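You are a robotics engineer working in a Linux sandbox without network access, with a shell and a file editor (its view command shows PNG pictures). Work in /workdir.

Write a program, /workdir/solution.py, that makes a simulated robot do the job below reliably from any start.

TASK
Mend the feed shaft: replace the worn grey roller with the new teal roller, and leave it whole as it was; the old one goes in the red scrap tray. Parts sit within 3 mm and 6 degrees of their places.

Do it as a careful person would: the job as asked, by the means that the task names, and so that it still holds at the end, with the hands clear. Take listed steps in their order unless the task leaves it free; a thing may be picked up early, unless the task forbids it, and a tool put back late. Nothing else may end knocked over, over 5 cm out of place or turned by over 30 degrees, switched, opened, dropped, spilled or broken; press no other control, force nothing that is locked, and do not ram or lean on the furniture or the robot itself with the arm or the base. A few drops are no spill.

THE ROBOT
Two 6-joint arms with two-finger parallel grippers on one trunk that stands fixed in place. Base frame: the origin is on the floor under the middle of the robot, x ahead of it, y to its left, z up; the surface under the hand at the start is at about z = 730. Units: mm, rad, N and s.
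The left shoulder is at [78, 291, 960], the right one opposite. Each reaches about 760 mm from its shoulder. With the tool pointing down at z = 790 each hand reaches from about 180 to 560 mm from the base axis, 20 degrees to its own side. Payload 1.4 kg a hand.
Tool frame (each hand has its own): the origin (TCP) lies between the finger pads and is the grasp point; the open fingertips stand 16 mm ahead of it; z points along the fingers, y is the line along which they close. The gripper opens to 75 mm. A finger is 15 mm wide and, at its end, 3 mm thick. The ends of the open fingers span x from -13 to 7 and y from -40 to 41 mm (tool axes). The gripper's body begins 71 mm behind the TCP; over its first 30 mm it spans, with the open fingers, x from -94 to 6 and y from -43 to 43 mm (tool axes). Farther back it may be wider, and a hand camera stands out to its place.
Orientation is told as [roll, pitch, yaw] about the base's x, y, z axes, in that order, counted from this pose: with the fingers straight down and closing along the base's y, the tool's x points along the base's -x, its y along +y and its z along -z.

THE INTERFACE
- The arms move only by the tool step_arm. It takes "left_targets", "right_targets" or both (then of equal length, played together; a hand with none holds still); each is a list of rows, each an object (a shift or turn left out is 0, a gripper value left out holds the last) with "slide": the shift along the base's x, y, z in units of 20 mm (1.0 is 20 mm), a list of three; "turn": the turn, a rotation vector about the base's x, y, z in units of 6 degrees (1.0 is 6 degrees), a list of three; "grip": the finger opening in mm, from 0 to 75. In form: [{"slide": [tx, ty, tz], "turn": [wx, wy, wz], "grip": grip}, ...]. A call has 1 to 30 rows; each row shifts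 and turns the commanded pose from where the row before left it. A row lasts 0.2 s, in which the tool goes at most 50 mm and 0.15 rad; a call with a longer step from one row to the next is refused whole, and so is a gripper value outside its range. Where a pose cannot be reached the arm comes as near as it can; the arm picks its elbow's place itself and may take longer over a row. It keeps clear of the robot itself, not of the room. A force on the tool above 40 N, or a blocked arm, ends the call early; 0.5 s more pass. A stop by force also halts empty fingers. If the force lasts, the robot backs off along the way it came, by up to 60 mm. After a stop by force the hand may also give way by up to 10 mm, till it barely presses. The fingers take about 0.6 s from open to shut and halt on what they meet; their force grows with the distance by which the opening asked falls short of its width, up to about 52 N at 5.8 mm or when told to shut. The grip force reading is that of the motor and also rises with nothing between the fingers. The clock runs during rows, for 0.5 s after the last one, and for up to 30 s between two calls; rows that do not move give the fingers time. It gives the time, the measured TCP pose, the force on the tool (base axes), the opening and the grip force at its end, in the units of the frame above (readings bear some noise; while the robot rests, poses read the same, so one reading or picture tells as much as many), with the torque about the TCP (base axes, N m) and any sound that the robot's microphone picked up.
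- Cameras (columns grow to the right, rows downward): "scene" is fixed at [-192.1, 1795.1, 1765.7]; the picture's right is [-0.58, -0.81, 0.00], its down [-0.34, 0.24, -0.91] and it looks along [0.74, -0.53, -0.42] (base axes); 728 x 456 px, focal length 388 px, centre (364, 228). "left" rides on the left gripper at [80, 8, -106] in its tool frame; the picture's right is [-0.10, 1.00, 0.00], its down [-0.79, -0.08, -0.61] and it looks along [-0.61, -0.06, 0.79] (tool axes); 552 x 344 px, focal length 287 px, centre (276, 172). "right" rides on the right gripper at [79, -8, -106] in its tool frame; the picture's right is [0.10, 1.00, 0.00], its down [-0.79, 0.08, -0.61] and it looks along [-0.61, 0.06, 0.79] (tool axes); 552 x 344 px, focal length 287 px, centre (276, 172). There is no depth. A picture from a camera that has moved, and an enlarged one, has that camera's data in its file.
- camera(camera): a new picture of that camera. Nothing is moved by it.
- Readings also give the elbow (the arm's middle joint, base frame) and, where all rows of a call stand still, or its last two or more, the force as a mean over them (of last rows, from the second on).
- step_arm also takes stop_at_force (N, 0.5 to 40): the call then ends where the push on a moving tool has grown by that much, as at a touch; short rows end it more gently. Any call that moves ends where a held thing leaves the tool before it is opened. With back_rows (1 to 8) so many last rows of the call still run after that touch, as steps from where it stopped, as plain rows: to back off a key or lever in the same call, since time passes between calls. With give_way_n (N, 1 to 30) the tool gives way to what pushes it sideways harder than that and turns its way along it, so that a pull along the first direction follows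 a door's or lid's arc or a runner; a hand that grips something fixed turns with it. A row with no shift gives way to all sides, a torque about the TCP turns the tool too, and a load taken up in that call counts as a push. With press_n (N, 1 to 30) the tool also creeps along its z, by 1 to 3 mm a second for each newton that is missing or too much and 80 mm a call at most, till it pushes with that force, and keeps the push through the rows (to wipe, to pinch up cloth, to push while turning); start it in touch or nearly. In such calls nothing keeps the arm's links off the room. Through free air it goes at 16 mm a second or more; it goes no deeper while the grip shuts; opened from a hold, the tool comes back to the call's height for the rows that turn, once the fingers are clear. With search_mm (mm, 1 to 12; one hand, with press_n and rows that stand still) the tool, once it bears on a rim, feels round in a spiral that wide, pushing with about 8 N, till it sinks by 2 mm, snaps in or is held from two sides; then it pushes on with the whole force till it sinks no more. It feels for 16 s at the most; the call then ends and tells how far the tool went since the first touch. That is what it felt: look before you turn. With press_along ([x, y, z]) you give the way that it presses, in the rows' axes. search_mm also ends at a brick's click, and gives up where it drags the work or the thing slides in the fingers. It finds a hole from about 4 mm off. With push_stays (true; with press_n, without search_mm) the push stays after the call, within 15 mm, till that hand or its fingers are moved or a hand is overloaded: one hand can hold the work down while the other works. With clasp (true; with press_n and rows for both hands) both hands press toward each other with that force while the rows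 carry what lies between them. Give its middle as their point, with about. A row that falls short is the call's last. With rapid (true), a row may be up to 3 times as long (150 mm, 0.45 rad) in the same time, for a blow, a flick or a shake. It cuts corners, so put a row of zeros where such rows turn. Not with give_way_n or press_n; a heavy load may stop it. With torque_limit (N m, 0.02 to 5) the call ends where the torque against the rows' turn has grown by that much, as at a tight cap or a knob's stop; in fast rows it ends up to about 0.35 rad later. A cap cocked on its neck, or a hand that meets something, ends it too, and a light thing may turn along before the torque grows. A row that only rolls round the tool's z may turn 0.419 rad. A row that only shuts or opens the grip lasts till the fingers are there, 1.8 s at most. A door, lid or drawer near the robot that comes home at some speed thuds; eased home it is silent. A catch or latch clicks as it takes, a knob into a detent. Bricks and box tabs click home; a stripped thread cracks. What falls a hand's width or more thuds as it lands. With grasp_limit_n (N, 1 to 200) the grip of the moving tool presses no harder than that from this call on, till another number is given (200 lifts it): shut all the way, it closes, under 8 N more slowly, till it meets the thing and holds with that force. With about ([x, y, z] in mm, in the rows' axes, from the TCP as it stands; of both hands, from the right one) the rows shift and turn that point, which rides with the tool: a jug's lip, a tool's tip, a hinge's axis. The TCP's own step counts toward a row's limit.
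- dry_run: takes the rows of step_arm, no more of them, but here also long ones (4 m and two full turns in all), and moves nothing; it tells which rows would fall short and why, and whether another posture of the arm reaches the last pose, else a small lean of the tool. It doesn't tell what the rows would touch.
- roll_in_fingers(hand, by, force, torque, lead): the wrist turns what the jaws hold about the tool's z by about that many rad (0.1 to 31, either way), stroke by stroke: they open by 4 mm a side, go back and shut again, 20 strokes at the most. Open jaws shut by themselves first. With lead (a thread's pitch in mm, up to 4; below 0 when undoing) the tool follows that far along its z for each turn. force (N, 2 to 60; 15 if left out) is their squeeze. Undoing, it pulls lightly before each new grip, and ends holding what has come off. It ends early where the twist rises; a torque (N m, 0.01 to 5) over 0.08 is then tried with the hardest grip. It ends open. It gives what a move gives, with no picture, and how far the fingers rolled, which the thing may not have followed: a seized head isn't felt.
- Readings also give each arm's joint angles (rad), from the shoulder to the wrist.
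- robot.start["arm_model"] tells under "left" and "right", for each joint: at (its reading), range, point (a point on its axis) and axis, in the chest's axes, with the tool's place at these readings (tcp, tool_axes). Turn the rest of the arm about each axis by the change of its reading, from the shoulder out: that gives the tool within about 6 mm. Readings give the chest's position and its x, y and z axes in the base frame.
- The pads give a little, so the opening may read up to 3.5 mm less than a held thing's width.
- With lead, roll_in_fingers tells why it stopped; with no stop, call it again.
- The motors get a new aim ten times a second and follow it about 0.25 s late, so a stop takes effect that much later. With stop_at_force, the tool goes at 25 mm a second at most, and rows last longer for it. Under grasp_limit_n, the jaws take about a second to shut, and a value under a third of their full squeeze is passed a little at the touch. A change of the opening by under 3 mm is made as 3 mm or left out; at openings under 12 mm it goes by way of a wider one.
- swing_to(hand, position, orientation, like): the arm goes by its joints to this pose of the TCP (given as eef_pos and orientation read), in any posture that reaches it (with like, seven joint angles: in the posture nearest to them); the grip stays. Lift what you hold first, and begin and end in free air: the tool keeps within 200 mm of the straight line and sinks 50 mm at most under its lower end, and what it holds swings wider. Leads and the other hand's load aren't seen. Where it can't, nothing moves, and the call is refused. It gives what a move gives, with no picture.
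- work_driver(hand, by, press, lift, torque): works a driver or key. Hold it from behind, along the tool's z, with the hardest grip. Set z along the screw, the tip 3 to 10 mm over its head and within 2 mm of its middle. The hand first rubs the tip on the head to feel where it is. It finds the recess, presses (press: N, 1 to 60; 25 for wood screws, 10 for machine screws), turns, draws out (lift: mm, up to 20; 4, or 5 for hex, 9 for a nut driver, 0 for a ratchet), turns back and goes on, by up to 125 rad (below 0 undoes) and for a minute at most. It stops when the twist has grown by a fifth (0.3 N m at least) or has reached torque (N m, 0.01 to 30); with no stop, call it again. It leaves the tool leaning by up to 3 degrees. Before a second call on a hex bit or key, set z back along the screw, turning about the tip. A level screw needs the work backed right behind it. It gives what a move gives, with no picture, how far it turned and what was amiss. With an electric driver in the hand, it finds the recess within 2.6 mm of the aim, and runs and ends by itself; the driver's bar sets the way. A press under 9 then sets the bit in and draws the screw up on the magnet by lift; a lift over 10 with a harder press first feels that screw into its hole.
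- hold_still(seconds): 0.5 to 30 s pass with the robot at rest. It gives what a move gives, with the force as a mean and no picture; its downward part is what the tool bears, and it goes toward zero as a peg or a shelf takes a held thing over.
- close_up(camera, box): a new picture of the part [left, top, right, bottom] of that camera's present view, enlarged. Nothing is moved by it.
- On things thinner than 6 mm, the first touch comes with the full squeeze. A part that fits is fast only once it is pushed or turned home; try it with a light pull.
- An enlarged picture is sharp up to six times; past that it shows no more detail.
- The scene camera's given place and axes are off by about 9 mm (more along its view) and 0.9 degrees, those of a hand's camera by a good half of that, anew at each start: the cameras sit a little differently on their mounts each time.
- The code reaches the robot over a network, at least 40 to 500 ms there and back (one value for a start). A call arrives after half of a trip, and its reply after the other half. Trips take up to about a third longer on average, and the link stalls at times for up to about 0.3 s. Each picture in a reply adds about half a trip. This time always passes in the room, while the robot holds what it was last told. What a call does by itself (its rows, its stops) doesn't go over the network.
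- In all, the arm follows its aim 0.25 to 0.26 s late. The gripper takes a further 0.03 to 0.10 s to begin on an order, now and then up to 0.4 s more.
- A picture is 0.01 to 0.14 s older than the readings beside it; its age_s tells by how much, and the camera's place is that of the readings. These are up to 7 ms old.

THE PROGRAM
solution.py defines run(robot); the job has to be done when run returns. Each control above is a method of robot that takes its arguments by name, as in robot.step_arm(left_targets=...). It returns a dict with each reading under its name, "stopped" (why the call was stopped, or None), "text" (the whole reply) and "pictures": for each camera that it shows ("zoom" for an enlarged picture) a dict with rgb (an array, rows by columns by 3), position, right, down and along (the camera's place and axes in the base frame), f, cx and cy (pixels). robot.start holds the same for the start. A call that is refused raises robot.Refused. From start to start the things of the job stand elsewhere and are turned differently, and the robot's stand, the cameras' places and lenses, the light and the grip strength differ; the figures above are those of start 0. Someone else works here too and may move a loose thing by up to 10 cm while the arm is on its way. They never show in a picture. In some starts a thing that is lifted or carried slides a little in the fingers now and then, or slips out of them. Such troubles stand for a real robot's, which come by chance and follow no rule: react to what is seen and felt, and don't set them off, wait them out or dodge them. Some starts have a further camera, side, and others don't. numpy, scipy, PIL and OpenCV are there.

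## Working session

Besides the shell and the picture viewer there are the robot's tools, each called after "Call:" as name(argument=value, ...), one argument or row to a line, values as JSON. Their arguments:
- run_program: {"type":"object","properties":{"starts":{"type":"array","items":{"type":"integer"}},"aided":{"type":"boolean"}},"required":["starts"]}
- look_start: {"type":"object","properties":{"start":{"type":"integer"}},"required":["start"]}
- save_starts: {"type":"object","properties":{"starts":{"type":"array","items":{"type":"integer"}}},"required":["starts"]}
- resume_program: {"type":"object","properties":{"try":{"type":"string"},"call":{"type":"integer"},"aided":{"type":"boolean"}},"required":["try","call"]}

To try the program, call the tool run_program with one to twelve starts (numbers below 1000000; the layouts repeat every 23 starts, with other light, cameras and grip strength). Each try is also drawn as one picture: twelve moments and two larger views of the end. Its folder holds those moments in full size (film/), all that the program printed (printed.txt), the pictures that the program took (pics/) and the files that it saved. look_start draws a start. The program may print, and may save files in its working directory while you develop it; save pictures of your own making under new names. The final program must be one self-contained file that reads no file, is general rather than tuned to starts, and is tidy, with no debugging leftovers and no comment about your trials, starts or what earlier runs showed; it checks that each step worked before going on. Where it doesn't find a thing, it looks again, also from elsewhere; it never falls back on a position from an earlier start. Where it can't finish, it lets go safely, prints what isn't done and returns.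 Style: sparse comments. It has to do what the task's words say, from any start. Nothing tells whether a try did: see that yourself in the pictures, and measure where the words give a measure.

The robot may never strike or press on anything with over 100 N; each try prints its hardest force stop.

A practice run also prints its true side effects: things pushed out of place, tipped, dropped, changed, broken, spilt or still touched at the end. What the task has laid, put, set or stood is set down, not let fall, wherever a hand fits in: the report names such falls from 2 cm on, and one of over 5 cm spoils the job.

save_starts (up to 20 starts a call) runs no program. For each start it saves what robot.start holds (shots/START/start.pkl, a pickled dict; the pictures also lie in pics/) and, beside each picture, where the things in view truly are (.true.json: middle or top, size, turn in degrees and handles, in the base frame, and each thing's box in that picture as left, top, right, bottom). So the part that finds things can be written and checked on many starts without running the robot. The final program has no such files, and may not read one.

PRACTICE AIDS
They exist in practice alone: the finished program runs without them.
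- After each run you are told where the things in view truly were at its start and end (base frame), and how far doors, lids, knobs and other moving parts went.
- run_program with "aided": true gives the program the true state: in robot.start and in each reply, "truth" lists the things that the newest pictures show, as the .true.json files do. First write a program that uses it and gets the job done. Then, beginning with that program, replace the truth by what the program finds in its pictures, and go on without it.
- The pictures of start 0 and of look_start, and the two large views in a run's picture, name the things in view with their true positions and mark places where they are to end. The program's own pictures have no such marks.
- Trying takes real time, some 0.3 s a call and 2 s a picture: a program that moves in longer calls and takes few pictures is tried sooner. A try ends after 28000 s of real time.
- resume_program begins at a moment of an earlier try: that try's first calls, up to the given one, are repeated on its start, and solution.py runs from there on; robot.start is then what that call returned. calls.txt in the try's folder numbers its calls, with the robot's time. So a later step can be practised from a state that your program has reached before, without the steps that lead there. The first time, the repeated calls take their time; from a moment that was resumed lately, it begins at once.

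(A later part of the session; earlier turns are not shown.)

View /workdir/v/a.png

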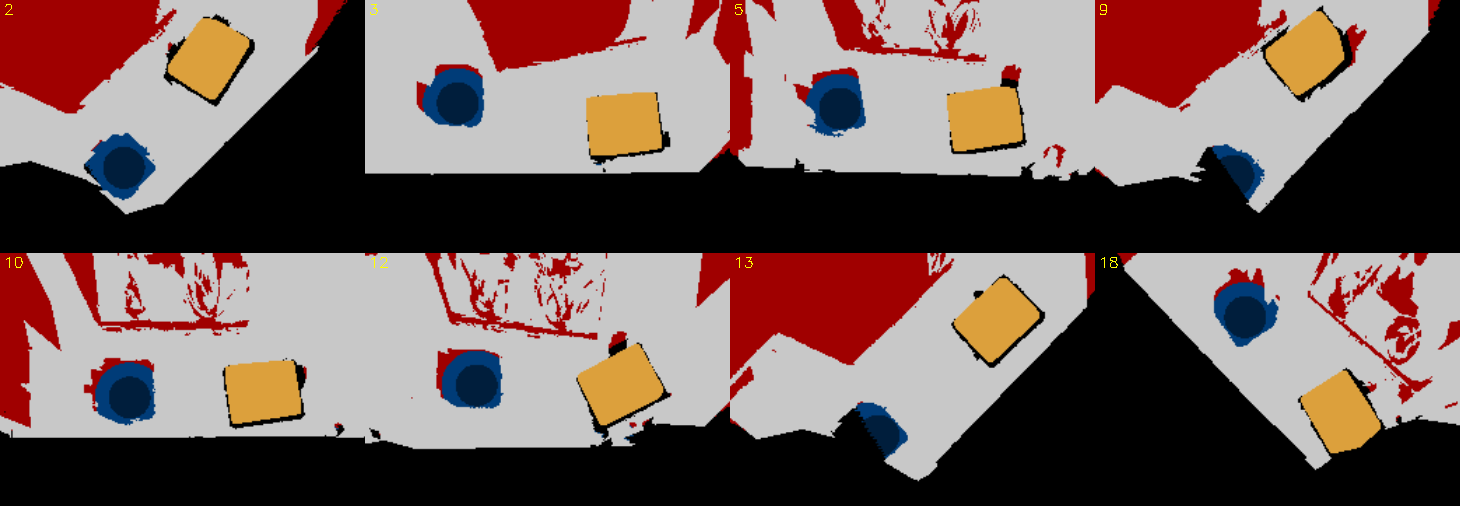

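```bash
cd /workdir; wc -l src/*.py; cat src/a_base.py src/b_shapes.py
```

```text
  175 src/a_base.py
  222 src/b_shapes.py
  406 src/c_sight.py
  225 src/d_hand.py
  239 src/e_cell.py
  227 src/f_plan.py
  402 src/g_job.py
 1896 total
"""Replace the worn roller of the feed shaft and put the shaft together again.

World frame: the robot's base frame, with each arm's joint errors calibrated out by sight.
A part's frame has its origin at the middle of its lower end, z along its axis and x toward its flat.
"""
from collections import namedtuple
from copy import copy
from dataclasses import dataclass
from functools import cached_property, lru_cache, partial, reduce
from itertools import combinations, islice, product

import cv2
import numpy as np
from scipy.optimize import least_squares
from scipy.spatial import ConvexHull, KDTree
from scipy.spatial.transform import Rotation

TABLE = 730.0
UP = np.array([0.0, 0.0, 1.0])
CAMERA, WRIST = np.array([80, 0, -106]), np.array([0, 0, -210])  # in tool axes
JOINTS = [0, 1, 3, 4, 5, 6]
JOINT_STIFFNESS = np.array([300, 300, 300, 22, 22, 22.0])  # N m / rad
LEAST_ELBOW_BEND = 0.48
rad = np.radians


class Trouble(Exception):
    pass


def norm(v):
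    return np.sqrt(np.square(v).sum(-1))


def unit(v):
    return v / np.maximum(norm(v), 1e-9)[..., None]


def wrap(angle):
    return (angle + np.pi) % (2 * np.pi) - np.pi


def heading(angle):
    return np.array([np.cos(angle), np.sin(angle), 0.0])


def bearing(v):
    return np.arctan2(v[1], v[0])


def spin(vector):
    return cv2.Rodrigues(np.asarray(vector, float))[0]


def spin_of(matrix):
    return Rotation.from_matrix(matrix).as_rotvec()


def swing(a, b):
    """The smallest rotation that takes direction a to direction b."""
    axis = np.cross(a, b)
    return spin(unit(axis) * np.arctan2(norm(axis), a @ b))


def attitude(yaw, pitch, roll=0.0):
    """Tool axes with the fingers leaning from straight down toward yaw, then rolled about themselves."""
    return spin(UP * yaw) @ spin([0, -pitch, 0]) @ np.diag([-1.0, 1, -1]) @ spin(UP * roll)


class Pose:
    def __init__(self, p=(0, 0, 0), R=np.eye(3)):
        self.p, self.R = np.array(p, float), np.array(R, float)

    def __call__(self, points):
        return np.asarray(points, float) @ self.R.T + self.p

    def __mul__(self, other):
        return Pose(self(other.p), self.R @ other.R)

    def __add__(self, shift):
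        return Pose(self.p + shift, self.R)

    def __sub__(self, shift):
        return Pose(self.p - shift, self.R)

    @property
    def inv(self):
        return Pose(-self.p @ self.R, self.R.T)

    @property
    def axis(self):
        return self.R[:, 2]

    @property
    def yaw(self):
        return bearing(swing(self.axis, UP) @ self.R[:, 0])

    def nudged(self, x):
        """Shifted by x[:3] and turned by x[3:], both in its own axes."""
        return self * Pose(x[:3], spin(x[3:]))

    def toward(self, other, share):
        return Pose(self.p + share * (other.p - self.p), spin(share * spin_of(other.R @ self.R.T)) @ self.R)


def alike(a, b, distance, angle):
    return norm(a.p - b.p) < distance and np.trace(a.R.T @ b.R) > 1 + 2 * np.cos(angle)


def upright(p, yaw=0.0):
    return Pose(p, spin(UP * yaw))


def stands(place):
    return place.axis[2] > np.cos(rad(8))


class Arm:
    def __init__(self, model, chest):
        self.at = np.array(model["at"])[JOINTS]
        self.low, self.high = np.array(model["range"])[JOINTS].T
        self.points = chest(model["point"])[JOINTS]
        self.axes = unit(np.array(model["axis"])[JOINTS] @ chest.R.T)
        self.tool = chest * Pose(model["tcp"], Rotation.from_matrix(np.array(model["tool_axes"]).T).as_matrix())
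        self.missed = []

    def chain(self, q):
        """The tool's pose, and the places and directions of the joints' axes."""
        link, points, axes = Pose(), [], []
        for point, axis, angle in zip(self.points, self.axes, q - self.at):
            points.append(link(point))
            axes.append(link.R @ axis)
            turn = spin(axis * angle)
            link = link * Pose(point - turn @ point, turn)
        return link * self.tool, points, axes

    def forward(self, q):
        """The tool's pose and its Jacobian."""
        tool, points, axes = self.chain(q)
        return tool, np.hstack([np.cross(axes, tool.p - points), axes]).T

    def inverse(self, goal):
        """Joint angles for a pose, and by how much they miss it."""
        q = self.at.copy()
        q[0] += self.axes[0][2] * wrap(bearing(goal.p - self.points[0]) - bearing(self.points[3] - self.points[0]))
        q[3:] = 0.7, np.pi / 2, 0
        weight = np.array([1, 1, 1, 200, 200, 200])
        for _ in range(30):
            tool, jacobian = self.forward(q)
            miss = weight * np.r_[goal.p - tool.p, spin_of(goal.R @ tool.R.T)]
            if norm(miss) < 0.02:
                break
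            jacobian = jacobian * weight[:, None]
            step = np.linalg.solve(jacobian.T @ jacobian + 20 * np.eye(6), jacobian.T @ miss)
            q = np.clip(q + step * min(1, 0.5 / np.abs(step).max()), self.low, self.high)
        return q, norm(miss)

    def skeleton(self, goal):
        """Points along the arm's links when the tool is at the goal."""
        joints = [*self.chain(self.inverse(goal)[0])[1], goal(-90 * UP)]
        return np.linspace(joints[:-1], joints[1:], 12).reshape(-1, 3)

    def meets_body(self, goal, margin=0):
        camera, wrist = goal([CAMERA, WRIST])
        return (camera[0] < 205 + margin and camera[2] < 900 + margin or goal.p[0] < 230 + margin and goal.p[2] < 870
                or norm((camera - self.points[0])[:2]) < 115 + margin and camera[2] < 1020 or wrist[0] < 110 + margin)

    def reaches(self, goal, margin=0.1):
        if (self.meets_body(goal, 200 * margin) or norm(goal(WRIST) - self.points[0]) > 560
                or any(alike(goal, pose, 40, 0.25) for pose in self.missed)):
            return False
        q, miss = self.inverse(goal)
        return miss < 1 and min(*(q - self.low), *(self.high - q), q[2] - LEAST_ELBOW_BEND) > margin


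# edges names the outlines to rely on: s sides, b bottom, t top, n near rim of an end, c corners of the flat, o a bore's mouth
Solid = namedtuple("Solid", "radius low high edges colour bevels flat", defaults=(None, (0, 0), np.inf))
ROUND_BORE, KEYED_BORE = Solid(4.3, 0, 0, "o"), Solid(4.3, 0, 0, "o", flat=3.3)


@dataclass(eq=False)
class Part:
    name: str
    solids: list
    seat: float  # height of its lower end above the table when on the shaft
    hold: float  # height of the fingertips on it
    pitch: float = rad(30)
    reversible: bool = True

    def __post_init__(self):
        self.body = self.solids[0]
        self.colour = next(solid.colour for solid in self.solids if solid.colour)
        self.length = max(solid.high for solid in self.solids)
        self.middle = UP * self.length / 2
        self.flatted = self.body.flat < self.body.radius
        self.keyed = any(solid.flat < solid.radius for solid in self.solids)

    @cached_property
    def corners(self):
        return corners_of(self.solids)

    def resting(self, point, axes):
        """Its pose when it touches a level surface with its middle above a point of it."""
        return Pose(point - np.r_[(axes @ self.middle)[:2], (self.corners @ axes[2]).min()], axes)

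    def foot(self, pose):
        """The point below its middle, level with its lowest corner."""
        return np.r_[pose(self.middle)[:2], pose(self.corners)[:, 2].min()]

    def pinched(self, held, gap):
        """Its pose in the tool's frame once the pads have squared and centred it."""
        across = held.R[1]
        by_flat = self.flatted and gap < self.body.radius + self.body.flat + 1
        square = across * ([0, 0, 1] if abs(across[2]) > 0.7 else [1, 0, 0] if by_flat else [1, 1, 0])
        held = Pose(held(self.middle), held.R @ swing(unit(square), across)) * Pose(-self.middle)
        extent = held(self.corners)[:, 1]
        return held - np.array([0, extent.max() + extent.min(), 0]) / 2

    def rests(self):
        """The ways in which it can be turned when it lies still."""
        turns = [spin(UP * yaw) for yaw in rad(np.arange(0, 360, 15))]
        ends = [np.eye(3)] + [spin([np.pi, 0, 0])] * (not self.reversible)
        sides = [spin([0, -np.pi / 2, 0])] + [spin([0, np.pi / 2, 0])] * self.flatted
        return (turns if self.flatted else ends) + [turn @ side for side in sides for turn in turns]


def bored(solids, bore):
    return solids + [bore, bore._replace(low=solids[-1].high, high=solids[-1].high)]


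def roller(name, colour):
    solids = [Solid(18, 0.5, 29.5, "sbtnc", colour, flat=10), Solid(8.4, 29.5, 30, "t", None, (0, 0.4))]
    return Part(name, bored(solids, KEYED_BORE), 30, 11, rad(36))


WORN, NEW = roller("worn grey roller", "grey"), roller("new teal roller", "teal")
SPACER = Part("spacer", bored([Solid(7.5, 0, 16, "sbt", "yellow", (0.3, 0.5))], ROUND_BORE), 60, 4)
FEED = Part("feed roller", bored([Solid(12, 0.7, 25.3, "sbt", "black", (0.9, 0.9)),
                                  Solid(8, 25.3, 26, "tn", None, (0, 0.4))], ROUND_BORE), 76, 8)
GEAR = Part("gear", bored([Solid(16.9, 0, 8, "s"), Solid(8, 8, 14, "sbtn", "grey", (0, 0.4))], KEYED_BORE),
            102, 2, reversible=False)
CAP = Part("cap", [Solid(8.5, 0, 14, "sbt", "blue", (0.3, 1.2)), ROUND_BORE], 117, 3, reversible=False)
MENDED = [NEW, SPACER, FEED, GEAR, CAP]

BOARD, BASE_TOP, SHAFT_TOP = 9.0, 18.0, 124.0
STAND = [Solid(45, 2, BASE_TOP, "st", "dark", (0, 2.5)), Solid(11, BASE_TOP, 20, ""), Solid(7.5, 20, 30, "")]

# a finger's corners as (x, thickness, z) in tool axes
FINGER_EDGES = [[(5.3, 0, 16), (-5.4, 0, 16), (-19.5, 0, -0.6), (-34.3, 0, -26.2)],
                [(5.3, 0, 16), (5.7, 2.66, 16), (5.85, 7.57, -11.5), (5.8, 19.1, -38.6)]]
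FINGER_BLOCKS = [[(6, 3, 16), (-6, 3, 16), (-20, 5, 0), (6, 8, -12), (-38, 14, -27), (6, 15, -27)],
                 [(-38, 14, -27), (6, 15, -27), (-95, 20, -49), (6, 38, -52), (-95, 38, -60)]]
TIP = np.array([5.5, 0, 16])
CAMERA_BLOCK = [(x, y, z) for x, z in ((0, -100), (0, -130), (96, -88), (96, -124)) for y in (-24, 24)]
PALM = [(x, y, z) for x in (-95, 8) for y in (-45, 45) for z in (-100, -61)]


def assembly(parts):
    """The stand with these parts on its shaft."""
    solids = [s._replace(low=s.low + part.seat, high=s.high + part.seat)
              for part in parts for s in part.solids if s.edges != "o"]
    bare = solids[-1].high if solids else STAND[-1].high
    return STAND + solids + [Solid(4, bare, SHAFT_TOP - 1.5, "st", flat=3)] * (bare < SHAFT_TOP)


def unkeyed(solids):
    """The same solids without the outlines that depend on their turn."""
    return [solid._replace(edges="") if solid.flat < solid.radius else solid for solid in solids]


@lru_cache(None)
def section(solid):
    """Points round a solid's cross-section and the outward normals there."""
    corner = np.arccos(min(solid.flat / solid.radius, 1))
    angle = np.linspace(corner, 2 * np.pi - corner, 180)
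    normals = np.c_[np.cos(angle), np.sin(angle), 0 * angle]
    rim = solid.radius * normals
    if corner:
        rim = np.vstack([rim, np.linspace(rim[-1], rim[0], 70)])
        normals = np.vstack([normals, np.tile([1.0, 0, 0], (70, 1))])
    return rim, normals


def corners_of(solids):
    return np.vstack([section(solid)[0][::5] + z * UP for solid in solids for z in (solid.low, solid.high)])


def solid_edges(solid, eye, step):
    rim, normals = section(solid)
    along = normals[:, [1, 0, 2]] * [-1, 1, 0]
    ahead = ((eye - rim) * normals).sum(1)
    facing = ahead > 0
    turning = facing != np.roll(facing, 1)
    usable = np.arange(len(rim)) % max(1, round(step * 29 / solid.radius)) == 0
    if solid.edges == "o":
        out = UP if solid.high else -UP
        above = eye @ out - solid.high
        usable &= above > 0.2 * norm(eye)
        key = norm(rim) < solid.radius - 0.01
        mouth, sunk = usable & ~key, usable & (key | (above > ahead))
        points = np.vstack([(rim + 0.7 * normals)[mouth], (rim - 0.7 * out)[sunk]]) + solid.high * UP
        return points, np.vstack([along[mouth], along[sunk]])
    usable[(np.flatnonzero(turning)[:, None] + np.arange(-4, 4)) % len(rim)] = False
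    lines = turning & ("s" in solid.edges)
    if "c" in solid.edges:
        lines[[0, 180]] |= facing[[0, 180]]
    low, high = solid.low + solid.bevels[0] + 0.7, solid.high - solid.bevels[1] - 0.7
    points = [(rim[lines, None] + np.arange(low, high, step)[:, None] * UP).reshape(-1, 3)]
    tangents = [np.tile(UP, (len(points[0]), 1))]
    for mark, height, sign, bevel in zip("bt", (solid.low, solid.high), (-1, 1), solid.bevels):
        above = sign * (eye[2] - height)
        keep = usable & (mark in solid.edges) & ((facing != (above > 0)) | (above > 0) & ("n" in solid.edges))
        inner = ((ahead + above > 0) != (above > 0))[:, None]
        points.append((rim + height * UP - bevel * np.where(inner, normals, sign * UP))[keep])
        tangents.append(along[keep])
    return np.vstack(points), np.vstack(tangents)


def in_sight(points, eye, solid, solids):
    """Which points of one solid the others leave visible."""
    others = [other[:3] for other in solids if other is not solid and "o" not in (solid.edges, other.edges)]
    radius, low, high = np.reshape(others, (-1, 3)).T[..., None]
    way = eye - points
    ends = (np.array([low + 0.3, high - 0.3]) - points[:, 2]) / (way[:, 2] + 1e-9)
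    first, last = np.maximum(ends.min(0), 0), ends.max(0)
    nearest = -(points * way)[:, :2].sum(1) / (way[:, :2] ** 2).sum(1)
    at = points[:, :2] + np.clip(nearest, first, np.maximum(first, last))[..., None] * way[:, :2]
    return ~((last > first) & (norm(at) < radius + 0.5)).any(0)


def outline(solids, eye, step):
    """Points on the visible edges of stacked cylinders, and the tangents there."""
    points, tangents = [np.zeros((0, 3))], [np.zeros((0, 3))]
    for solid in solids:
        if solid.edges:
            marks, along = solid_edges(solid, eye, step)
            seen = in_sight(marks, eye, solid, solids)
            points.append(marks[seen])
            tangents.append(along[seen])
    return np.vstack(points), np.vstack(tangents)


def patches(solids, eye):
    """For each coloured solid, its colour and visible points on its surface."""
    for solid in solids:
        if solid.colour:
            radius = min(solid.radius, solid.flat)
            ring = radius * np.array([heading(bearing(eye) + a) for a in (-0.6, 0, 0.6, -1.6, 1.6)])
            points = np.vstack([ring[:3] + UP * (solid.low + k * (solid.high - solid.low)) for k in (0.3, 0.7)]
                               + [0.85 * ring + UP * solid.high])
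            points = points[in_sight(points, eye, solid, solids)]
            if len(points):
                yield solid.colour, points


def finger_outline(gap, eye, step):
    points, tangents = [], []
    for side in (-1, 1):
        for corners in FINGER_EDGES[int(side * eye[1] > gap / 2 - 8):]:
            corners = (np.array(corners) + [0, gap / 2, 0]) * [1, side, 1]
            for a, b in zip(corners, corners[1:]):
                share = np.linspace(0.15, 0.85, 2 + int(norm(b - a) / 3))[:, None]
                points.append(a + share * (b - a))
                tangents.append(unit(b - a) + 0 * share)
    return np.vstack(points), np.vstack(tangents)


def gripper_corners(gap):
    blocks = [np.array(CAMERA_BLOCK), np.array(PALM) * [1, 1 + gap / 112, 1]]
    for block in map(np.array, FINGER_BLOCKS):
        block = np.vstack([block, block * [1, 0, 1]]) + [0, gap / 2, 0]
        blocks += [block, block * [1, -1, 1]]
    return blocks


def gripper_blocks(pose, gap):
    """The gripper as convex blocks, its camera first, each given by its bounding planes."""
    return [ConvexHull(pose(block)).equations for block in gripper_corners(gap)]


@lru_cache(None)
def gripper_points(gap):
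    points = [a + share * (b - a) for block in gripper_corners(gap) for a, b in combinations(block, 2)
              for share in np.linspace(0, 1, 2 + int(norm(b - a) / 15))]
    return np.array(points)


def tip_at(point, yaw, pitch):
    """The tool pose that puts the lowest corners of the fingers on either side of a point."""
    axes = attitude(yaw, pitch)
    return Pose(point - axes @ TIP, axes)


def looking_at(point, distance, yaw, pitch, ahead):
    """The tool pose whose camera has a point at that distance, and at an angle ahead of where the fingers point."""
    axes = attitude(yaw, pitch)
    return Pose(point - distance * attitude(yaw, pitch + ahead)[:, 2] - axes @ CAMERA, axes)
```

```bash
cd /workdir; cat src/c_sight.py src/d_hand.py
```

```text
HUES = {"red": (3, 12, 0.6), "yellow": (39, 14, 0.56), "teal": (168, 25, 0.35), "blue": (225, 18, 0.38)}


class View:
    """A picture with the place of its camera and the grippers that may hide things in it."""

    def __init__(self, picture, camera, blocks=()):
        self.rgb = picture["rgb"]
        self.size = np.array(self.rgb.shape[1::-1])
        self.focal = picture["f"]
        self.centre = np.array([picture["cx"], picture["cy"]]) - 0.5
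        self.camera, self.blocks = camera, blocks
        self.smooth = cv2.GaussianBlur(np.float32(self.rgb), (0, 0), 0.8)

    def project(self, points):
        local = (points - self.camera.p) @ self.camera.R
        return self.centre + self.focal * local[..., :2] / np.maximum(local[..., 2:], 1)

    def ray(self, pixels):
        flat = (np.asarray(pixels, float) - self.centre) / self.focal
        return unit(np.concatenate([flat, np.ones_like(flat[..., :1])], -1) @ self.camera.R.T)

    def at_height(self, pixels, height):
        ray = self.ray(pixels)
        return self.camera.p + ray * (height - self.camera.p[2]) / np.minimum(ray[..., 2:], -1e-3)

    def grain(self, point):
        """Millimetres to a pixel at a point."""
        return (point - self.camera.p) @ self.camera.axis / self.focal

    def shows(self, points, margin=0.4):
        pixels = self.project(points)
        seen = ((pixels > 3) & (pixels < self.size - 4)).all(-1)
        for planes in self.blocks:
            near = planes[:, :3] @ self.camera.p + planes[:, 3] - margin
            far = points[seen] @ planes[:, :3].T + (planes[:, 3] - margin)
            if ((near > 0) & (far > 0)).any(-1).all():
                continue
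            cross = near / (near - far + 1e-9)
            enter, leave = np.where(far < near, cross, 0).max(-1), np.where(far > near, cross, 1).min(-1)
            seen[seen] = np.maximum(enter, 0) >= np.minimum(leave, 1)
        return seen

    def sample(self, image, pixels):
        rows = pixels.reshape(len(pixels), -1, 2).astype(np.float32)
        values = cv2.remap(image, rows, None, cv2.INTER_LINEAR, borderMode=cv2.BORDER_REPLICATE)
        return values.reshape(pixels.shape[:-1] + image.shape[2:])

    @cached_property
    def light(self):
        return 255 * (self.smooth / 255) ** 1.8

    @cached_property
    def slopes(self):
        """Edge strength from 0 to 255 across each of eight directions."""
        image = cv2.GaussianBlur(16 * np.sqrt(np.float32(self.rgb) + 5), (0, 0), 1.5)
        dx, dy = cv2.Sobel(image, -1, 1, 0) / 8, cv2.Sobel(image, -1, 0, 1) / 8
        ways = np.float32(np.arange(8) * np.pi / 8)
        across = np.array([np.sqrt(cv2.transform((dx * np.cos(a) + dy * np.sin(a)) ** 2, np.ones((1, 3)))) for a in ways])
        strength = np.maximum(across - np.roll(across, 4, 0), 0)
        return np.pad(np.uint8(255 * strength / (strength + 5)), ((0, 0), (1, 1), (1, 1)))

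    @cached_property
    def texture(self):
        return self.slopes.max(0)[1:-1, 1:-1]

    @cached_property
    def colours(self):
        hue, strength, value = cv2.split(cv2.cvtColor(self.smooth, cv2.COLOR_RGB2HSV))
        lit = (value > 18) | (value > 6) & (strength > 0.7)
        masks = {name: lit & (np.abs((hue - middle + 180) % 360 - 180) < width) & (strength > least)
                 for name, (middle, width, least) in HUES.items()}
        bright = np.percentile(value, 85)
        masks.update(black=value < 12 + 0.2 * bright, grey=strength < 0.43,
                     dark=(value < 25 + 0.5 * bright) & ((strength < 0.3) | (np.abs(hue - 225) < 50)))
        return {name: np.uint8(mask) for name, mask in masks.items()}

    @cached_property
    def oddness(self):
        """How much each pixel stands out from the surface round it, from 0 to 1."""
        around = cv2.medianBlur(np.ascontiguousarray(self.rgb, np.uint8), 71)
        contrast = np.tanh(2 * norm(np.log((self.smooth + 12) / (around + 12.0))))
        return np.float32(0.4 * contrast + 0.6 * self.texture / 255)

    def shifted(self, shift):
        view = copy(self)
        view.camera = self.camera + shift
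        view.blocks = [np.c_[planes[:, :3], planes[:, 3] - planes[:, :3] @ shift] for planes in self.blocks]
        return view

    def without(self, corners):
        """The same view, not to be trusted where a convex thing hides it."""
        view = copy(self)
        view.blocks = [*self.blocks, ConvexHull(corners).equations]
        return view

    def normals(self, points, tangents):
        return unit(self.project(points + 0.1 * tangents) - self.project(points))[:, ::-1] * [-1, 1]

    def edges(self, points, tangents, reach):
        """Where the picture's edges lie next to predicted ones: pixels, normals and how clear they are."""
        pixels, normals = self.project(points), self.normals(points, tangents)
        steps = np.arange(-reach - 1, reach + 1.01, 0.5)
        line = pixels[:, None] + steps[:, None] * normals[:, None]
        beside = 2 * normals[:, None, ::-1] * [-1, 1]
        light = sum(self.sample(self.light, line + k * beside) for k in (-1, 0, 1)) / 3
        slope, steps = norm(light[:, 2:] - light[:, :-2]), steps[1:-1]
        best = np.argmax(slope * np.exp(-0.8 * (steps / reach) ** 2), 1).clip(1, len(steps) - 2)
        before, peak, after = (slope[np.arange(len(best)), best + k] for k in (-1, 0, 1))
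        offset = steps[best] + 0.5 * np.clip((before - after) / np.minimum(before - 2 * peak + after, -1e-6) / 2, -1, 1)
        level = light[np.arange(len(best)), best + 1].mean(-1)
        return pixels + offset[:, None] * normals, normals, peak ** 2 / (peak ** 2 + 2 + 0.5 * level)


def seen_edges(view, shape, pose, step):
    eye = pose.inv(view.camera.p)
    points, tangents = shape(eye, step) if callable(shape) else outline(shape, eye, step)
    seen = view.shows(pose(points))
    return points[seen], tangents[seen], seen.sum() / max(len(seen), 1)


def match(view, shape, pose, shifts=np.zeros((1, 3))):
    """How well the outline lies on the picture's edges for each shift of the pose."""
    points, tangents, _ = seen_edges(view, shape, pose, 5 * view.grain(pose.p))
    if len(points) < 6:
        return np.zeros(len(shifts))
    points = pose(points)
    normals = view.normals(points, tangents @ pose.R.T)
    way = np.round(np.arctan2(normals[:, 1], normals[:, 0]) * 8 / np.pi).astype(int) % 8
    local, scores = np.float32(view.camera.inv(points).T[:, None]), []
    (column, row), rows = (view.centre + 1).tolist(), int(view.size[1]) + 2
    for some in np.array_split(np.float32(shifts @ view.camera.R), 1 + len(shifts) // 400):
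        x, y, z = local + some.T[..., None]
        scale = float(view.focal) / np.maximum(z, 1)
        y = np.clip(y * scale + row, 0, rows - 1) + np.float32(way * rows)
        scores.append(cv2.remap(view.slopes.reshape(8 * rows, -1), x * scale + column, y, cv2.INTER_NEAREST).mean(1))
    return np.concatenate(scores) / 255


def grid(*spans):
    """All combinations of values from -reach to reach, for each (reach, step)."""
    axes = [np.arange(-int(reach / step), int(reach / step) + 1) * step for reach, step in spans]
    return np.stack(np.meshgrid(*axes, indexing="ij"), -1).reshape(-1, len(axes))


def hunt(view, shape, pose, reach, lean=0.0, middle=0.0):
    """The best match within reach of the pose, leaning by up to lean about a point at height middle."""
    pivot = pose(UP * middle)
    sight = swing(view.camera.axis, unit(pivot - view.camera.p)) @ view.camera.R
    step = 2 * view.grain(pivot)
    shifts = grid((reach, step), (reach, step), (min(reach, 14), 0.035 * norm(pivot - view.camera.p))) @ sight.T
    best = (-1, pose)
    for turn in grid((lean, 0.06), (0, 1), (lean, 0.03)) @ sight.T:
        leaning = Pose(pivot, spin(turn) @ pose.R) * Pose(-UP * middle)
        scores = match(view, shape, leaning, shifts)
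        if scores.max() > best[0]:
            best = scores.max(), leaning + shifts[scores.argmax()]
    return best[1]


class Fit(namedtuple("Fit", "pose quality share count")):
    """A pose, the share of its outline that lies on edges, the share in view, and the outline's length in points."""

    @property
    def evidence(self):
        return self.count * (self.quality - 0.25)


def fit(views, shape, pose, spread, reaches=(6, 4, 3, 2.5), prior=None, hinge=np.zeros(3)):
    """Refines a pose on the edges.

    spread is its doubt about the prior as (level, height, lean, turn); about the hinge it may swing freely.
    """
    prior = pose if prior is None else prior
    doubts = np.vstack([np.diag(np.array(spread, float)[[0, 0, 1, 2, 2, 3]]), np.r_[0, 0, 0, 0.15 * hinge]])
    doubts = doubts @ np.kron(np.eye(2), prior.R)
    stiffness = np.linalg.inv(doubts.T @ doubts)
    for reach in reaches:
        marks, shares = [], []
        for view in views:
            points, tangents, share = seen_edges(view, shape, pose, 3 * view.grain(pose.p))
            shares.append(share)
            if len(points):
                marks.append((view, points, *view.edges(pose(points), tangents @ pose.R.T, reach)))
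        if not marks:
            return Fit(pose, 0.0, 0.0, 0)
        clear = np.concatenate([mark[4] for mark in marks])
        for _ in range(3):
            misses, slopes = [], []
            for view, points, pixels, normals, _ in marks:
                local = (view.camera.inv * pose)(points)
                pull = np.c_[normals, -(normals * local[:, :2]).sum(1) / local[:, 2]] * view.focal / local[:, 2:]
                pull = pull @ view.camera.R.T @ pose.R
                misses.append(((view.project(pose(points)) - pixels) * normals).sum(1))
                slopes.append(np.c_[pull, np.cross(points, pull)])
            miss, slope = np.concatenate(misses), np.vstack(slopes)
            weighted = slope.T * clear / (1 + (3.5 * miss / reach) ** 2) ** 2
            away = prior.inv * pose
            pose = pose.nudged(-np.linalg.solve(weighted @ slope + stiffness,
                                                weighted @ miss + stiffness @ np.r_[away.p, spin_of(away.R)]))
    return Fit(pose, np.mean((np.abs(miss) < 1) & (clear > 0.3)), max(shares), len(miss))


def colour_share(view, solids, pose, shifts=np.zeros((1, 3))):
    """How much of the solids, above all the first, shows their colours, for each shift of the pose."""
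    shares = []
    for colour, points in patches(solids, pose.inv(view.camera.p)):
        points = pose(points)
        points = points[view.shows(points)] if len(shifts) == 1 else points
        if len(points):
            shares.append(view.sample(view.colours[colour], view.project(points + shifts[:, None])).mean(1))
    return np.minimum(np.mean(shares, 0), shares[0] + 0.2) if shares else np.zeros(len(shifts))


def track(view, solids, pose, reach, spread, lean=0.0):
    """The pose of a thing that is expected within reach of a pose, or None if it isn't there."""
    middle = max(solid.high for solid in solids) / 2
    found = fit([view], solids, hunt(view, solids, pose, reach, lean, middle), spread, prior=pose)
    there = found.quality > 0.4 and found.share > 0.3 and colour_share(view, solids, found.pose)[0] > 0.55
    return found.pose if there else None


def search(views, solids, centre, reach, count=4):
    """The likeliest places within reach (x, y) of centre for a thing that stands at centre's height."""
    found = []
    for view, offset in product(views, grid((reach[0] + 30, 60), (reach[1] + 30, 60), (0, 1))):
        pose = Pose(centre + offset)
        if view.grain(pose.p) < 0.1:
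            continue
        step = max(1.5, 1.3 * view.grain(pose.p))
        shifts = grid((31, step), (31, step), (0, 1))
        shifts = shifts[view.shows(pose.p + shifts + UP * solids[0].high / 2)]
        shares = colour_share(view, solids, pose, shifts) if len(shifts) > 1 else np.zeros(1)
        if shares.max() > 0.4:
            scores = shares * (0.15 + match(view, solids, pose, shifts))
            found.append((scores.max(), pose.p + shifts[scores.argmax()]))
    places = []
    for _, place in sorted(found, key=lambda item: -item[0]):
        if all(norm(place - other) > 30 for other in places):
            places.append(place)
    return places[:count]


def likely_places(views, part, cells, weights, count=5):
    """The cells of a level grid, 3 mm apart, where the views agree that something like the part lies."""
    maps = []
    for view in views:
        seen = view.shows(cells, margin=7)
        coloured = cv2.erode(view.colours[part.colour], np.ones((5, 5) if part.colour == "grey" else (1, 1)))
        signs = seen * view.sample(view.oddness * coloured, view.project(cells))
        maps.append(np.ma.array(cv2.GaussianBlur(signs, (0, 0), part.body.radius / 6), mask=~seen))
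    maps = np.ma.array(maps)
    scores = (np.ma.median(maps, 0) * np.minimum(maps.count(0) / 3, 1)).filled(0) * weights
    places = []
    while len(places) < count and scores.max() > 0.02:
        places.append(cells.reshape(-1, 3)[scores.argmax()])
        scores[norm(cells - places[-1]) < 32] = 0
    return places


def blob(view, colour, point):
    """The pixels of the patch of a colour that best combines size and nearness to a point."""
    mask = cv2.morphologyEx(view.colours[colour], cv2.MORPH_OPEN, np.ones((3, 3), np.uint8))
    count, labels, stats, centres = cv2.connectedComponentsWithStats(mask)
    if count < 2:
        return None
    away = norm(centres[1:] - view.project(point)) * view.grain(point)
    return np.argwhere(labels == 1 + np.argmax(stats[1:, cv2.CC_STAT_AREA] / (1 + (away / 30) ** 2)))[:, ::-1]


def poses_by_silhouette(views, part, centre, count=8):
    """Poses, upright or not, whose silhouettes agree best with the part's coloured patches."""
    corners = corners_of([part.body]) - part.middle
    leans = [spin(UP * 0)] + [spin(heading(way) * lean) for lean in rad(np.arange(10, 91, 10))
                              for way in rad(np.arange(0, 360, 15))]
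    turns = [spin(UP * yaw) for yaw in rad(np.arange(0, 360, 15 if part.flatted else 360))]
    axes = np.array([lean @ turn for lean in leans for turn in turns])
    ways = np.array([heading(angle)[:2] for angle in rad(np.arange(0, 360, 15))])
    for _ in range(2):
        misses, slopes = [], []
        for view in views:
            pixels = blob(view, part.colour, centre)
            if pixels is None:
                return []
            drawn = view.project(corners @ axes.transpose(0, 2, 1) + centre)
            misses.append(((pixels @ ways.T).max(0) - (drawn @ ways.T).max(1)) * view.grain(centre))
            slopes.append(ways @ (view.project(centre + np.eye(3)) - view.project(centre)).T * view.grain(centre))
        miss, slope = np.hstack(misses), np.vstack(slopes)
        centres = centre + miss @ np.linalg.pinv(slope).T
        order = np.argsort(np.abs(miss - (centres - centre) @ slope.T).mean(1))
        centre = centres[order[0]]
    chosen = []
    for index in order[:400]:
        if all(np.trace(axes[index].T @ axes[other]) < 2.85 for other in chosen):
< truncated lines 295-334 >
...found = agree(views, part, [hunt(view, part.solids, pose, 3) for view in views], 0.15)
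            fits.append((found, 0.33 if found and 0.19 < abs(found.pose.axis[2]) < 0.98 else 0.45))
    fits = [(found.count * (found.quality - doubt), found.pose) for found, doubt in fits if found and found.quality > 0.42]
    return max(fits, key=lambda item: item[0])[1] if fits else None


def best_turn(views, solids, poses):
    """The turn about its axis that best fits a keyed thing, given its pose in each view."""
    turns = rad(np.arange(0, 360, 5))
    scores = [sum(match(view, solids, pose * upright(UP * 0, turn))[0] for view, pose in zip(views, poses)) for turn in turns]
    return turns[np.argmax(scores)]


def inside(mask):
    """How many cells deep each cell lies in a mask; negative outside it."""
    depths = [cv2.distanceTransform(np.uint8(side), cv2.DIST_L2, 5) for side in (np.pad(mask, 1), ~np.pad(mask, 1))]
    return (depths[0] - depths[1])[1:-1, 1:-1]


class TableMap:
    """Where there is bare table, and where the wooden board lies."""
    REACH, STEP = (360, 520), 4
    WOOD = (0.16, -0.27)  # its red and blue against green, relative to the table's

    def __init__(self, views, stand):
        self.centre = stand.p
        cells = self.cells()
        apart = norm(cells - stand.p)
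        looks, bare, wood = np.zeros([3, *apart.shape])
        for view in views:
            steep = unit(cells - view.camera.p)[..., 2] < -0.3
            seen = view.shows(cells, margin=4) & (apart > 62) & steep
            pixels = view.project(cells)
            logs = np.log(view.sample(view.smooth, pixels) + 12)
            tint = logs[..., ::2] - logs[..., 1:2]
            sample = tint[seen & (apart < 220) & (norm(tint) < 0.2)]
            if len(sample) > 200:
                tint -= np.median(sample, 0)
                looks += seen
                bare += seen & (norm(tint) < 0.15) & (view.sample(view.texture, pixels) < 140)
                wood += seen & (norm(tint - self.WOOD) < 0.1)
        labels = cv2.connectedComponents(np.uint8((bare > 0.6 * looks) | (apart <= 70)), connectivity=4)[1]
        self.room = self.STEP * inside(labels == labels[self.index(stand.p)])
        self.board = self.STEP * inside(self.board_in(wood > 0.5 * looks))

    def cells(self):
        cells = grid(*[(reach, self.STEP) for reach in self.REACH], (0, 1)) + self.centre
        return cells.reshape(2 * self.REACH[0] // self.STEP + 1, -1, 3)

    def board_in(self, mask):
        """The mask's biggest patch with its gaps filled, if it is about as big as the board."""
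        mask = cv2.morphologyEx(np.uint8(mask), cv2.MORPH_OPEN, np.ones((4, 4), np.uint8))
        contours, filled = cv2.findContours(mask, cv2.RETR_EXTERNAL, cv2.CHAIN_APPROX_SIMPLE)[0], 0 * mask
        for patch in sorted(contours, key=cv2.contourArea)[-1:]:
            if 10000 < cv2.contourArea(cv2.convexHull(patch)) * self.STEP ** 2 < 42000:
                cv2.fillConvexPoly(filled, cv2.convexHull(patch), 1)
        return filled > 0

    def index(self, points):
        index = np.clip((points - self.centre)[..., :2] + self.REACH, 0, 2 * np.array(self.REACH)) / self.STEP
        return tuple(np.moveaxis(np.round(index).astype(int), -1, 0))

    def at(self, points):
        """How far points lie inside the bare table and inside the board."""
        index = self.index(points)
        return self.room[index], self.board[index]

    @cached_property
    def foreign(self):
        """The cells that are neither table nor board, nor the open floor on the robot's side of them."""
        cells = self.cells()
        before = np.max([self.at(cells * share) for share in np.linspace(0.4, 0.97, 20)], (0, 1))
        return (self.room < 4) & (self.board < -24) & (before > 8)
Shot = namedtuple("Shot", "picture camera read q gap beside")


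class Hand:
    def __init__(self, robot, side, sounds):
        start = robot.start
        self.robot, self.side, self.sounds, self.other = robot, side, sounds, None
        self.arm = Arm(start["arm_model"][side], Pose(start["chest position"], np.array(start["chest axes"]).T))
        self.shoulder = self.arm.points[0]
        self.offsets, self.lag, self.mount = np.zeros(6), np.zeros(6), Pose()
        self.note(start)
        self.command = self.read
        self.whole = self.load = self.seen = self.held = None
        self.blocked = False
        self.home = Pose([260, np.sign(self.shoulder[1]) * 340, TABLE + 230], attitude(0, rad(10)))

    def note(self, reply):
        side = self.side
        turn = Rotation.from_euler("xyz", reply[side + "_orientation"]).as_matrix()
        self.read = Pose(reply[side + "_eef_pos"], turn @ attitude(0, 0))
        self.q = np.array(reply[side + "_joint angles"])[JOINTS]
        self.gap, self.force = reply[side + "_finger_gap"], np.array(reply[side + "_ft_force"])

    def drift(self, q):
        """What takes the tool's pose as read to its pose in the world."""
        return self.arm.forward(q + self.offsets)[0] * self.arm.forward(q)[0].inv

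    @property
    def pose(self):
        return self.drift(self.q) * self.read

    @property
    def lost_load(self):
        return self.load and self.gap < 6

    def yaw_to(self, point):
        return bearing((point - self.shoulder).T)

    def aim(self, goal, push=(0, 0, 0)):
        """The command that holds the tool at goal while it pushes with that force."""
        q = self.q + self.arm.inverse(goal)[0] - self.arm.inverse(self.pose)[0]
        tool, jacobian = self.arm.forward(q)
        bent = self.arm.forward(q + jacobian[:3].T @ push / 1000 / JOINT_STIFFNESS)[0]
        wanted = bent * tool.inv * self.drift(q).inv * goal
        return Pose(wanted.p + self.lag[:3], spin(self.lag[3:]) @ wanted.R)

    def play(self, rows, **options):
        """Runs the rows and tells whether all of them were carried out."""
        for first in range(0, len(rows), 30):
            try:
                reply = self.robot.step_arm(**{self.side + "_targets": rows[first:first + 30]}, **options)
            except self.robot.Refused as refusal:
                self.rebase()
                raise Trouble(f"a move was refused: {refusal}") from None
            self.note(reply)
            self.other.note(reply)
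            self.sounds += [sound for sound in reply.get("heard", "").split(", ") if sound in ("snap", "pop")]
            self.blocked = bool(reply["stopped"])
            done = not self.blocked and "out of reach" not in reply["text"]
            if not done:
                self.rebase()
            if self.lost_load:
                raise Trouble(f"the {self.load.name} slipped out of the {self.side} hand")
            if not done:
                return False
        return True

    def rebase(self):
        self.command = Pose(self.read.p + self.lag[:3], spin(self.lag[3:]) @ self.read.R)

    def move(self, *goals, step=40, push=(0, 0, 0), learn=0.4, rest=1, **options):
        """Goes through the goals by at most step a row; learn is the share of the final miss to allow for later."""
        rows = []
        for goal in goals:
            command = self.aim(goal, push)
            shift, turn = command.p - self.command.p, spin_of(command.R @ self.command.R.T)
            count = int(max(norm(shift) / step, norm(turn) / 0.12)) + 1
            rows += [{"slide": (shift / count / 20).tolist(), "turn": (turn / count / rad(6)).tolist()}] * count
            self.command = command
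        done = self.play(rows + [{}] * rest, **options)
        if done:
            lag = np.r_[self.command.p - self.read.p, spin_of(self.command.R @ self.read.R.T)]
            self.lag += learn * (lag - self.lag)
        return done

    def raised(self, pose, height):
        """The pose lifted to a height, with the fingers leaning out or in as far as the reach demands."""
        hinge = heading(self.yaw_to(pose.p) - np.pi / 2)
        place = pose.p + UP * max(height - pose.p[2], 0)
        poses = [Pose(place, spin(hinge * lean) @ pose.R) for lean in rad([0, 12, -15, 24, -30, 40, -45])]
        return next((pose for pose in poses if self.arm.reaches(pose, 0.06)), poses[0])

    def travel(self, goal, alone=True):
        """Goes up, across above everything on the table, and down to the goal; alone, the other hand makes room."""
        if alone:
            self.other.withdraw()
        for _ in range(2):
            here = self.pose
            height = max(TABLE + 185, min(here.p[2], goal.p[2]))
            first, last = self.raised(here, height), self.raised(goal, height)
            route = [first, self.raised(first.toward(last, 0.5), height), last] * (not alike(here, goal, 60, 0.3))
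            if self.move(*route, goal) or alike(self.pose, goal, 15, 0.1):
                return
            if self.blocked:
                break
        self.arm.missed = self.arm.missed[-3:] + [goal]
        raise Trouble(f"the {self.side} hand didn't get where it should")

    def withdraw(self):
        if norm(self.pose.p - self.home.p) > 30:
            self.travel(self.home, alone=False)

    def viewpoints(self, point, distance, turn):
        """Poses from which the camera sees a point clear of the fingers."""
        for share, pitch in product((1, 0.5, 0), rad([15, 25, 5, -5, 35, -15])):
            pose = looking_at(point, distance, self.yaw_to(point) + share * turn, pitch, rad(22))
            if self.arm.reaches(pose):
                yield pose

    def approach(self, goal, back, within=1.4, tries=3):
        """Comes to the goal the same way at each try, so that the joints' friction can be allowed for."""
        for _ in range(tries):
            self.move(goal + back, step=15, learn=0, rest=0)
            self.move(goal, step=4, learn=0.7)
            if norm(self.pose.p - goal.p) < within:
                return

    def feel_down(self, force, depth=0, **options):
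        """Lets the load sink as far as it goes under a light push."""
        self.play([{}] * min(3 + int(depth / 2.5), 30), press_n=force, press_along=[0, 0, -1], **options)
        self.rebase()

    def grip(self, opening):
        self.load = None
        self.play([{"grip": float(opening)}, {}, {}], grasp_limit_n=200)

    def squeeze(self, force):
        self.play([{"grip": 0.0}, {}], grasp_limit_n=force)

    def close_on(self, part, place, width):
        self.grip(0)
        if not min(width, part.body.radius + part.body.flat) - 4.5 < self.gap < max(width, 2 * part.body.radius) + 2:
            self.grip(min(width + 20, 75))
            raise Trouble(f"the fingers missed the {part.name}")
        self.load = part
        self.seen = self.held = part.pinched(self.pose.inv * place, self.gap)

    def carrying(self, place):
        """The tool pose that brings the load to a place."""
        return place * self.held.inv

    def touch_down(self, goal):
        """Lowers the load till it bears on something, and tells how far above the goal that was."""
        for force in (4, 6, 9):
            self.move(goal - 8 * UP, step=2, learn=0, rest=0, stop_at_force=force)
            if self.pose.p[2] - goal.p[2] < 3:
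                break
        return self.pose.p[2] - goal.p[2]

    def slide(self, goal):
        """Moves the load along the shaft, easing it free where it binds."""
        way = unit(goal.p - self.pose.p)
        self.move(goal + way * min(5 - norm(goal.p - self.pose.p), 0), step=3, learn=0, rest=0)
        for attempt in range(6):
            if self.move(goal, step=5, learn=0, stop_at_force=6 + attempt):
                return
            here = goal - way * (norm(goal.p - self.pose.p) + 2)
            self.rock(here, way, rad(3))
        raise Trouble(f"the {self.load.name} sticks on the shaft")

    def rock(self, tool, axis, angle, **options):
        """Turns the load to and fro about its middle."""
        middle = (tool * self.held).p
        turns = [Pose(middle, spin(axis * angle * k)) * Pose(-middle) for k in (0, 1, -1, 0)]
        self.move(*[turn * tool for turn in turns], step=2, learn=0, **options)

    def shoot(self, point=None, span=None):
        """A picture, enlarged to span millimetres from top to bottom round the point if one is given."""
        if point is None:
            self.whole = self.framed(self.robot.camera(camera=self.side)["pictures"][self.side])
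            return self.whole
        whole = self.view(self.whole._replace(read=self.read, q=self.q), bare=True)
        half = whole.size / 2 * np.clip(span / whole.grain(point) / whole.size[1], 1 / 6, 1)
        middle = np.clip(whole.project(point), half, whole.size - half)
        box = np.round(np.r_[middle - half, middle + half]).astype(int).tolist()
        return self.framed(self.robot.close_up(camera=self.side, box=box)["pictures"]["zoom"])

    def framed(self, picture):
        axes = Rotation.from_matrix(np.array([picture[k] for k in ("right", "down", "along")]).T).as_matrix()
        return Shot(picture, self.read.inv * Pose(picture["position"], axes), self.read, self.q, self.gap,
                    (self.other.read, self.other.q, self.other.gap))

    def view(self, shot, bare=False):
        tool = self.drift(shot.q) * shot.read
        read, q, gap = shot.beside
        blocks = [] if bare else gripper_blocks(tool, shot.gap)[1:] + gripper_blocks(self.other.drift(q) * read, gap)
        return View(shot.picture, tool * self.mount * shot.camera, blocks)

    def look(self, point=None, span=None):
        return self.view(self.shoot(point, span))

    def calibrate_mount(self, shots):
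        """Finds where the camera truly sits from the outline of the fingers."""
        views = [View(shot.picture, shot.camera) for shot in shots]
        shape = partial(finger_outline, shots[0].gap)
        shifts = grid((14, 0.7), (14, 0.7), (18, 2)) @ views[0].camera.R.T
        widest = sorted(views, key=lambda view: view.focal)[:3]
        start = Pose(shifts[sum(match(view, shape, Pose(), shifts) for view in widest).argmax()])
        found = fit(views, shape, start, (5, 5, 0.006, 0.006), (4, 3, 2, 2))
        self.mount = found.pose.inv
        return found.quality


def calibrate_joints(hands, sightings, guess):
    """Finds the joint offsets that make all sightings (hand, shot, stand in tool axes) agree on one upright stand."""
    def misses(x):
        for hand, offsets in zip(hands, x[2:].reshape(-1, 6)):
            hand.offsets = offsets.copy()
        middle = np.r_[x[:2], TABLE + 60]
        seen = [hand.drift(shot.q) * shot.read * stand for hand, shot, stand in sightings]
        return np.concatenate([np.r_[pose(60 * UP) - middle, 150 * pose.axis[:2]] for pose in seen] + [x[2:] / 0.05])

    start = np.r_[guess[:2], np.zeros(6 * len(hands))]
    best = least_squares(misses, start, loss="soft_l1", f_scale=1.5, x_scale=np.r_[1, 1, [0.003] * 6 * len(hands)]).x
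    return np.r_[best[:2], TABLE], np.median(np.abs(misses(best)))
```

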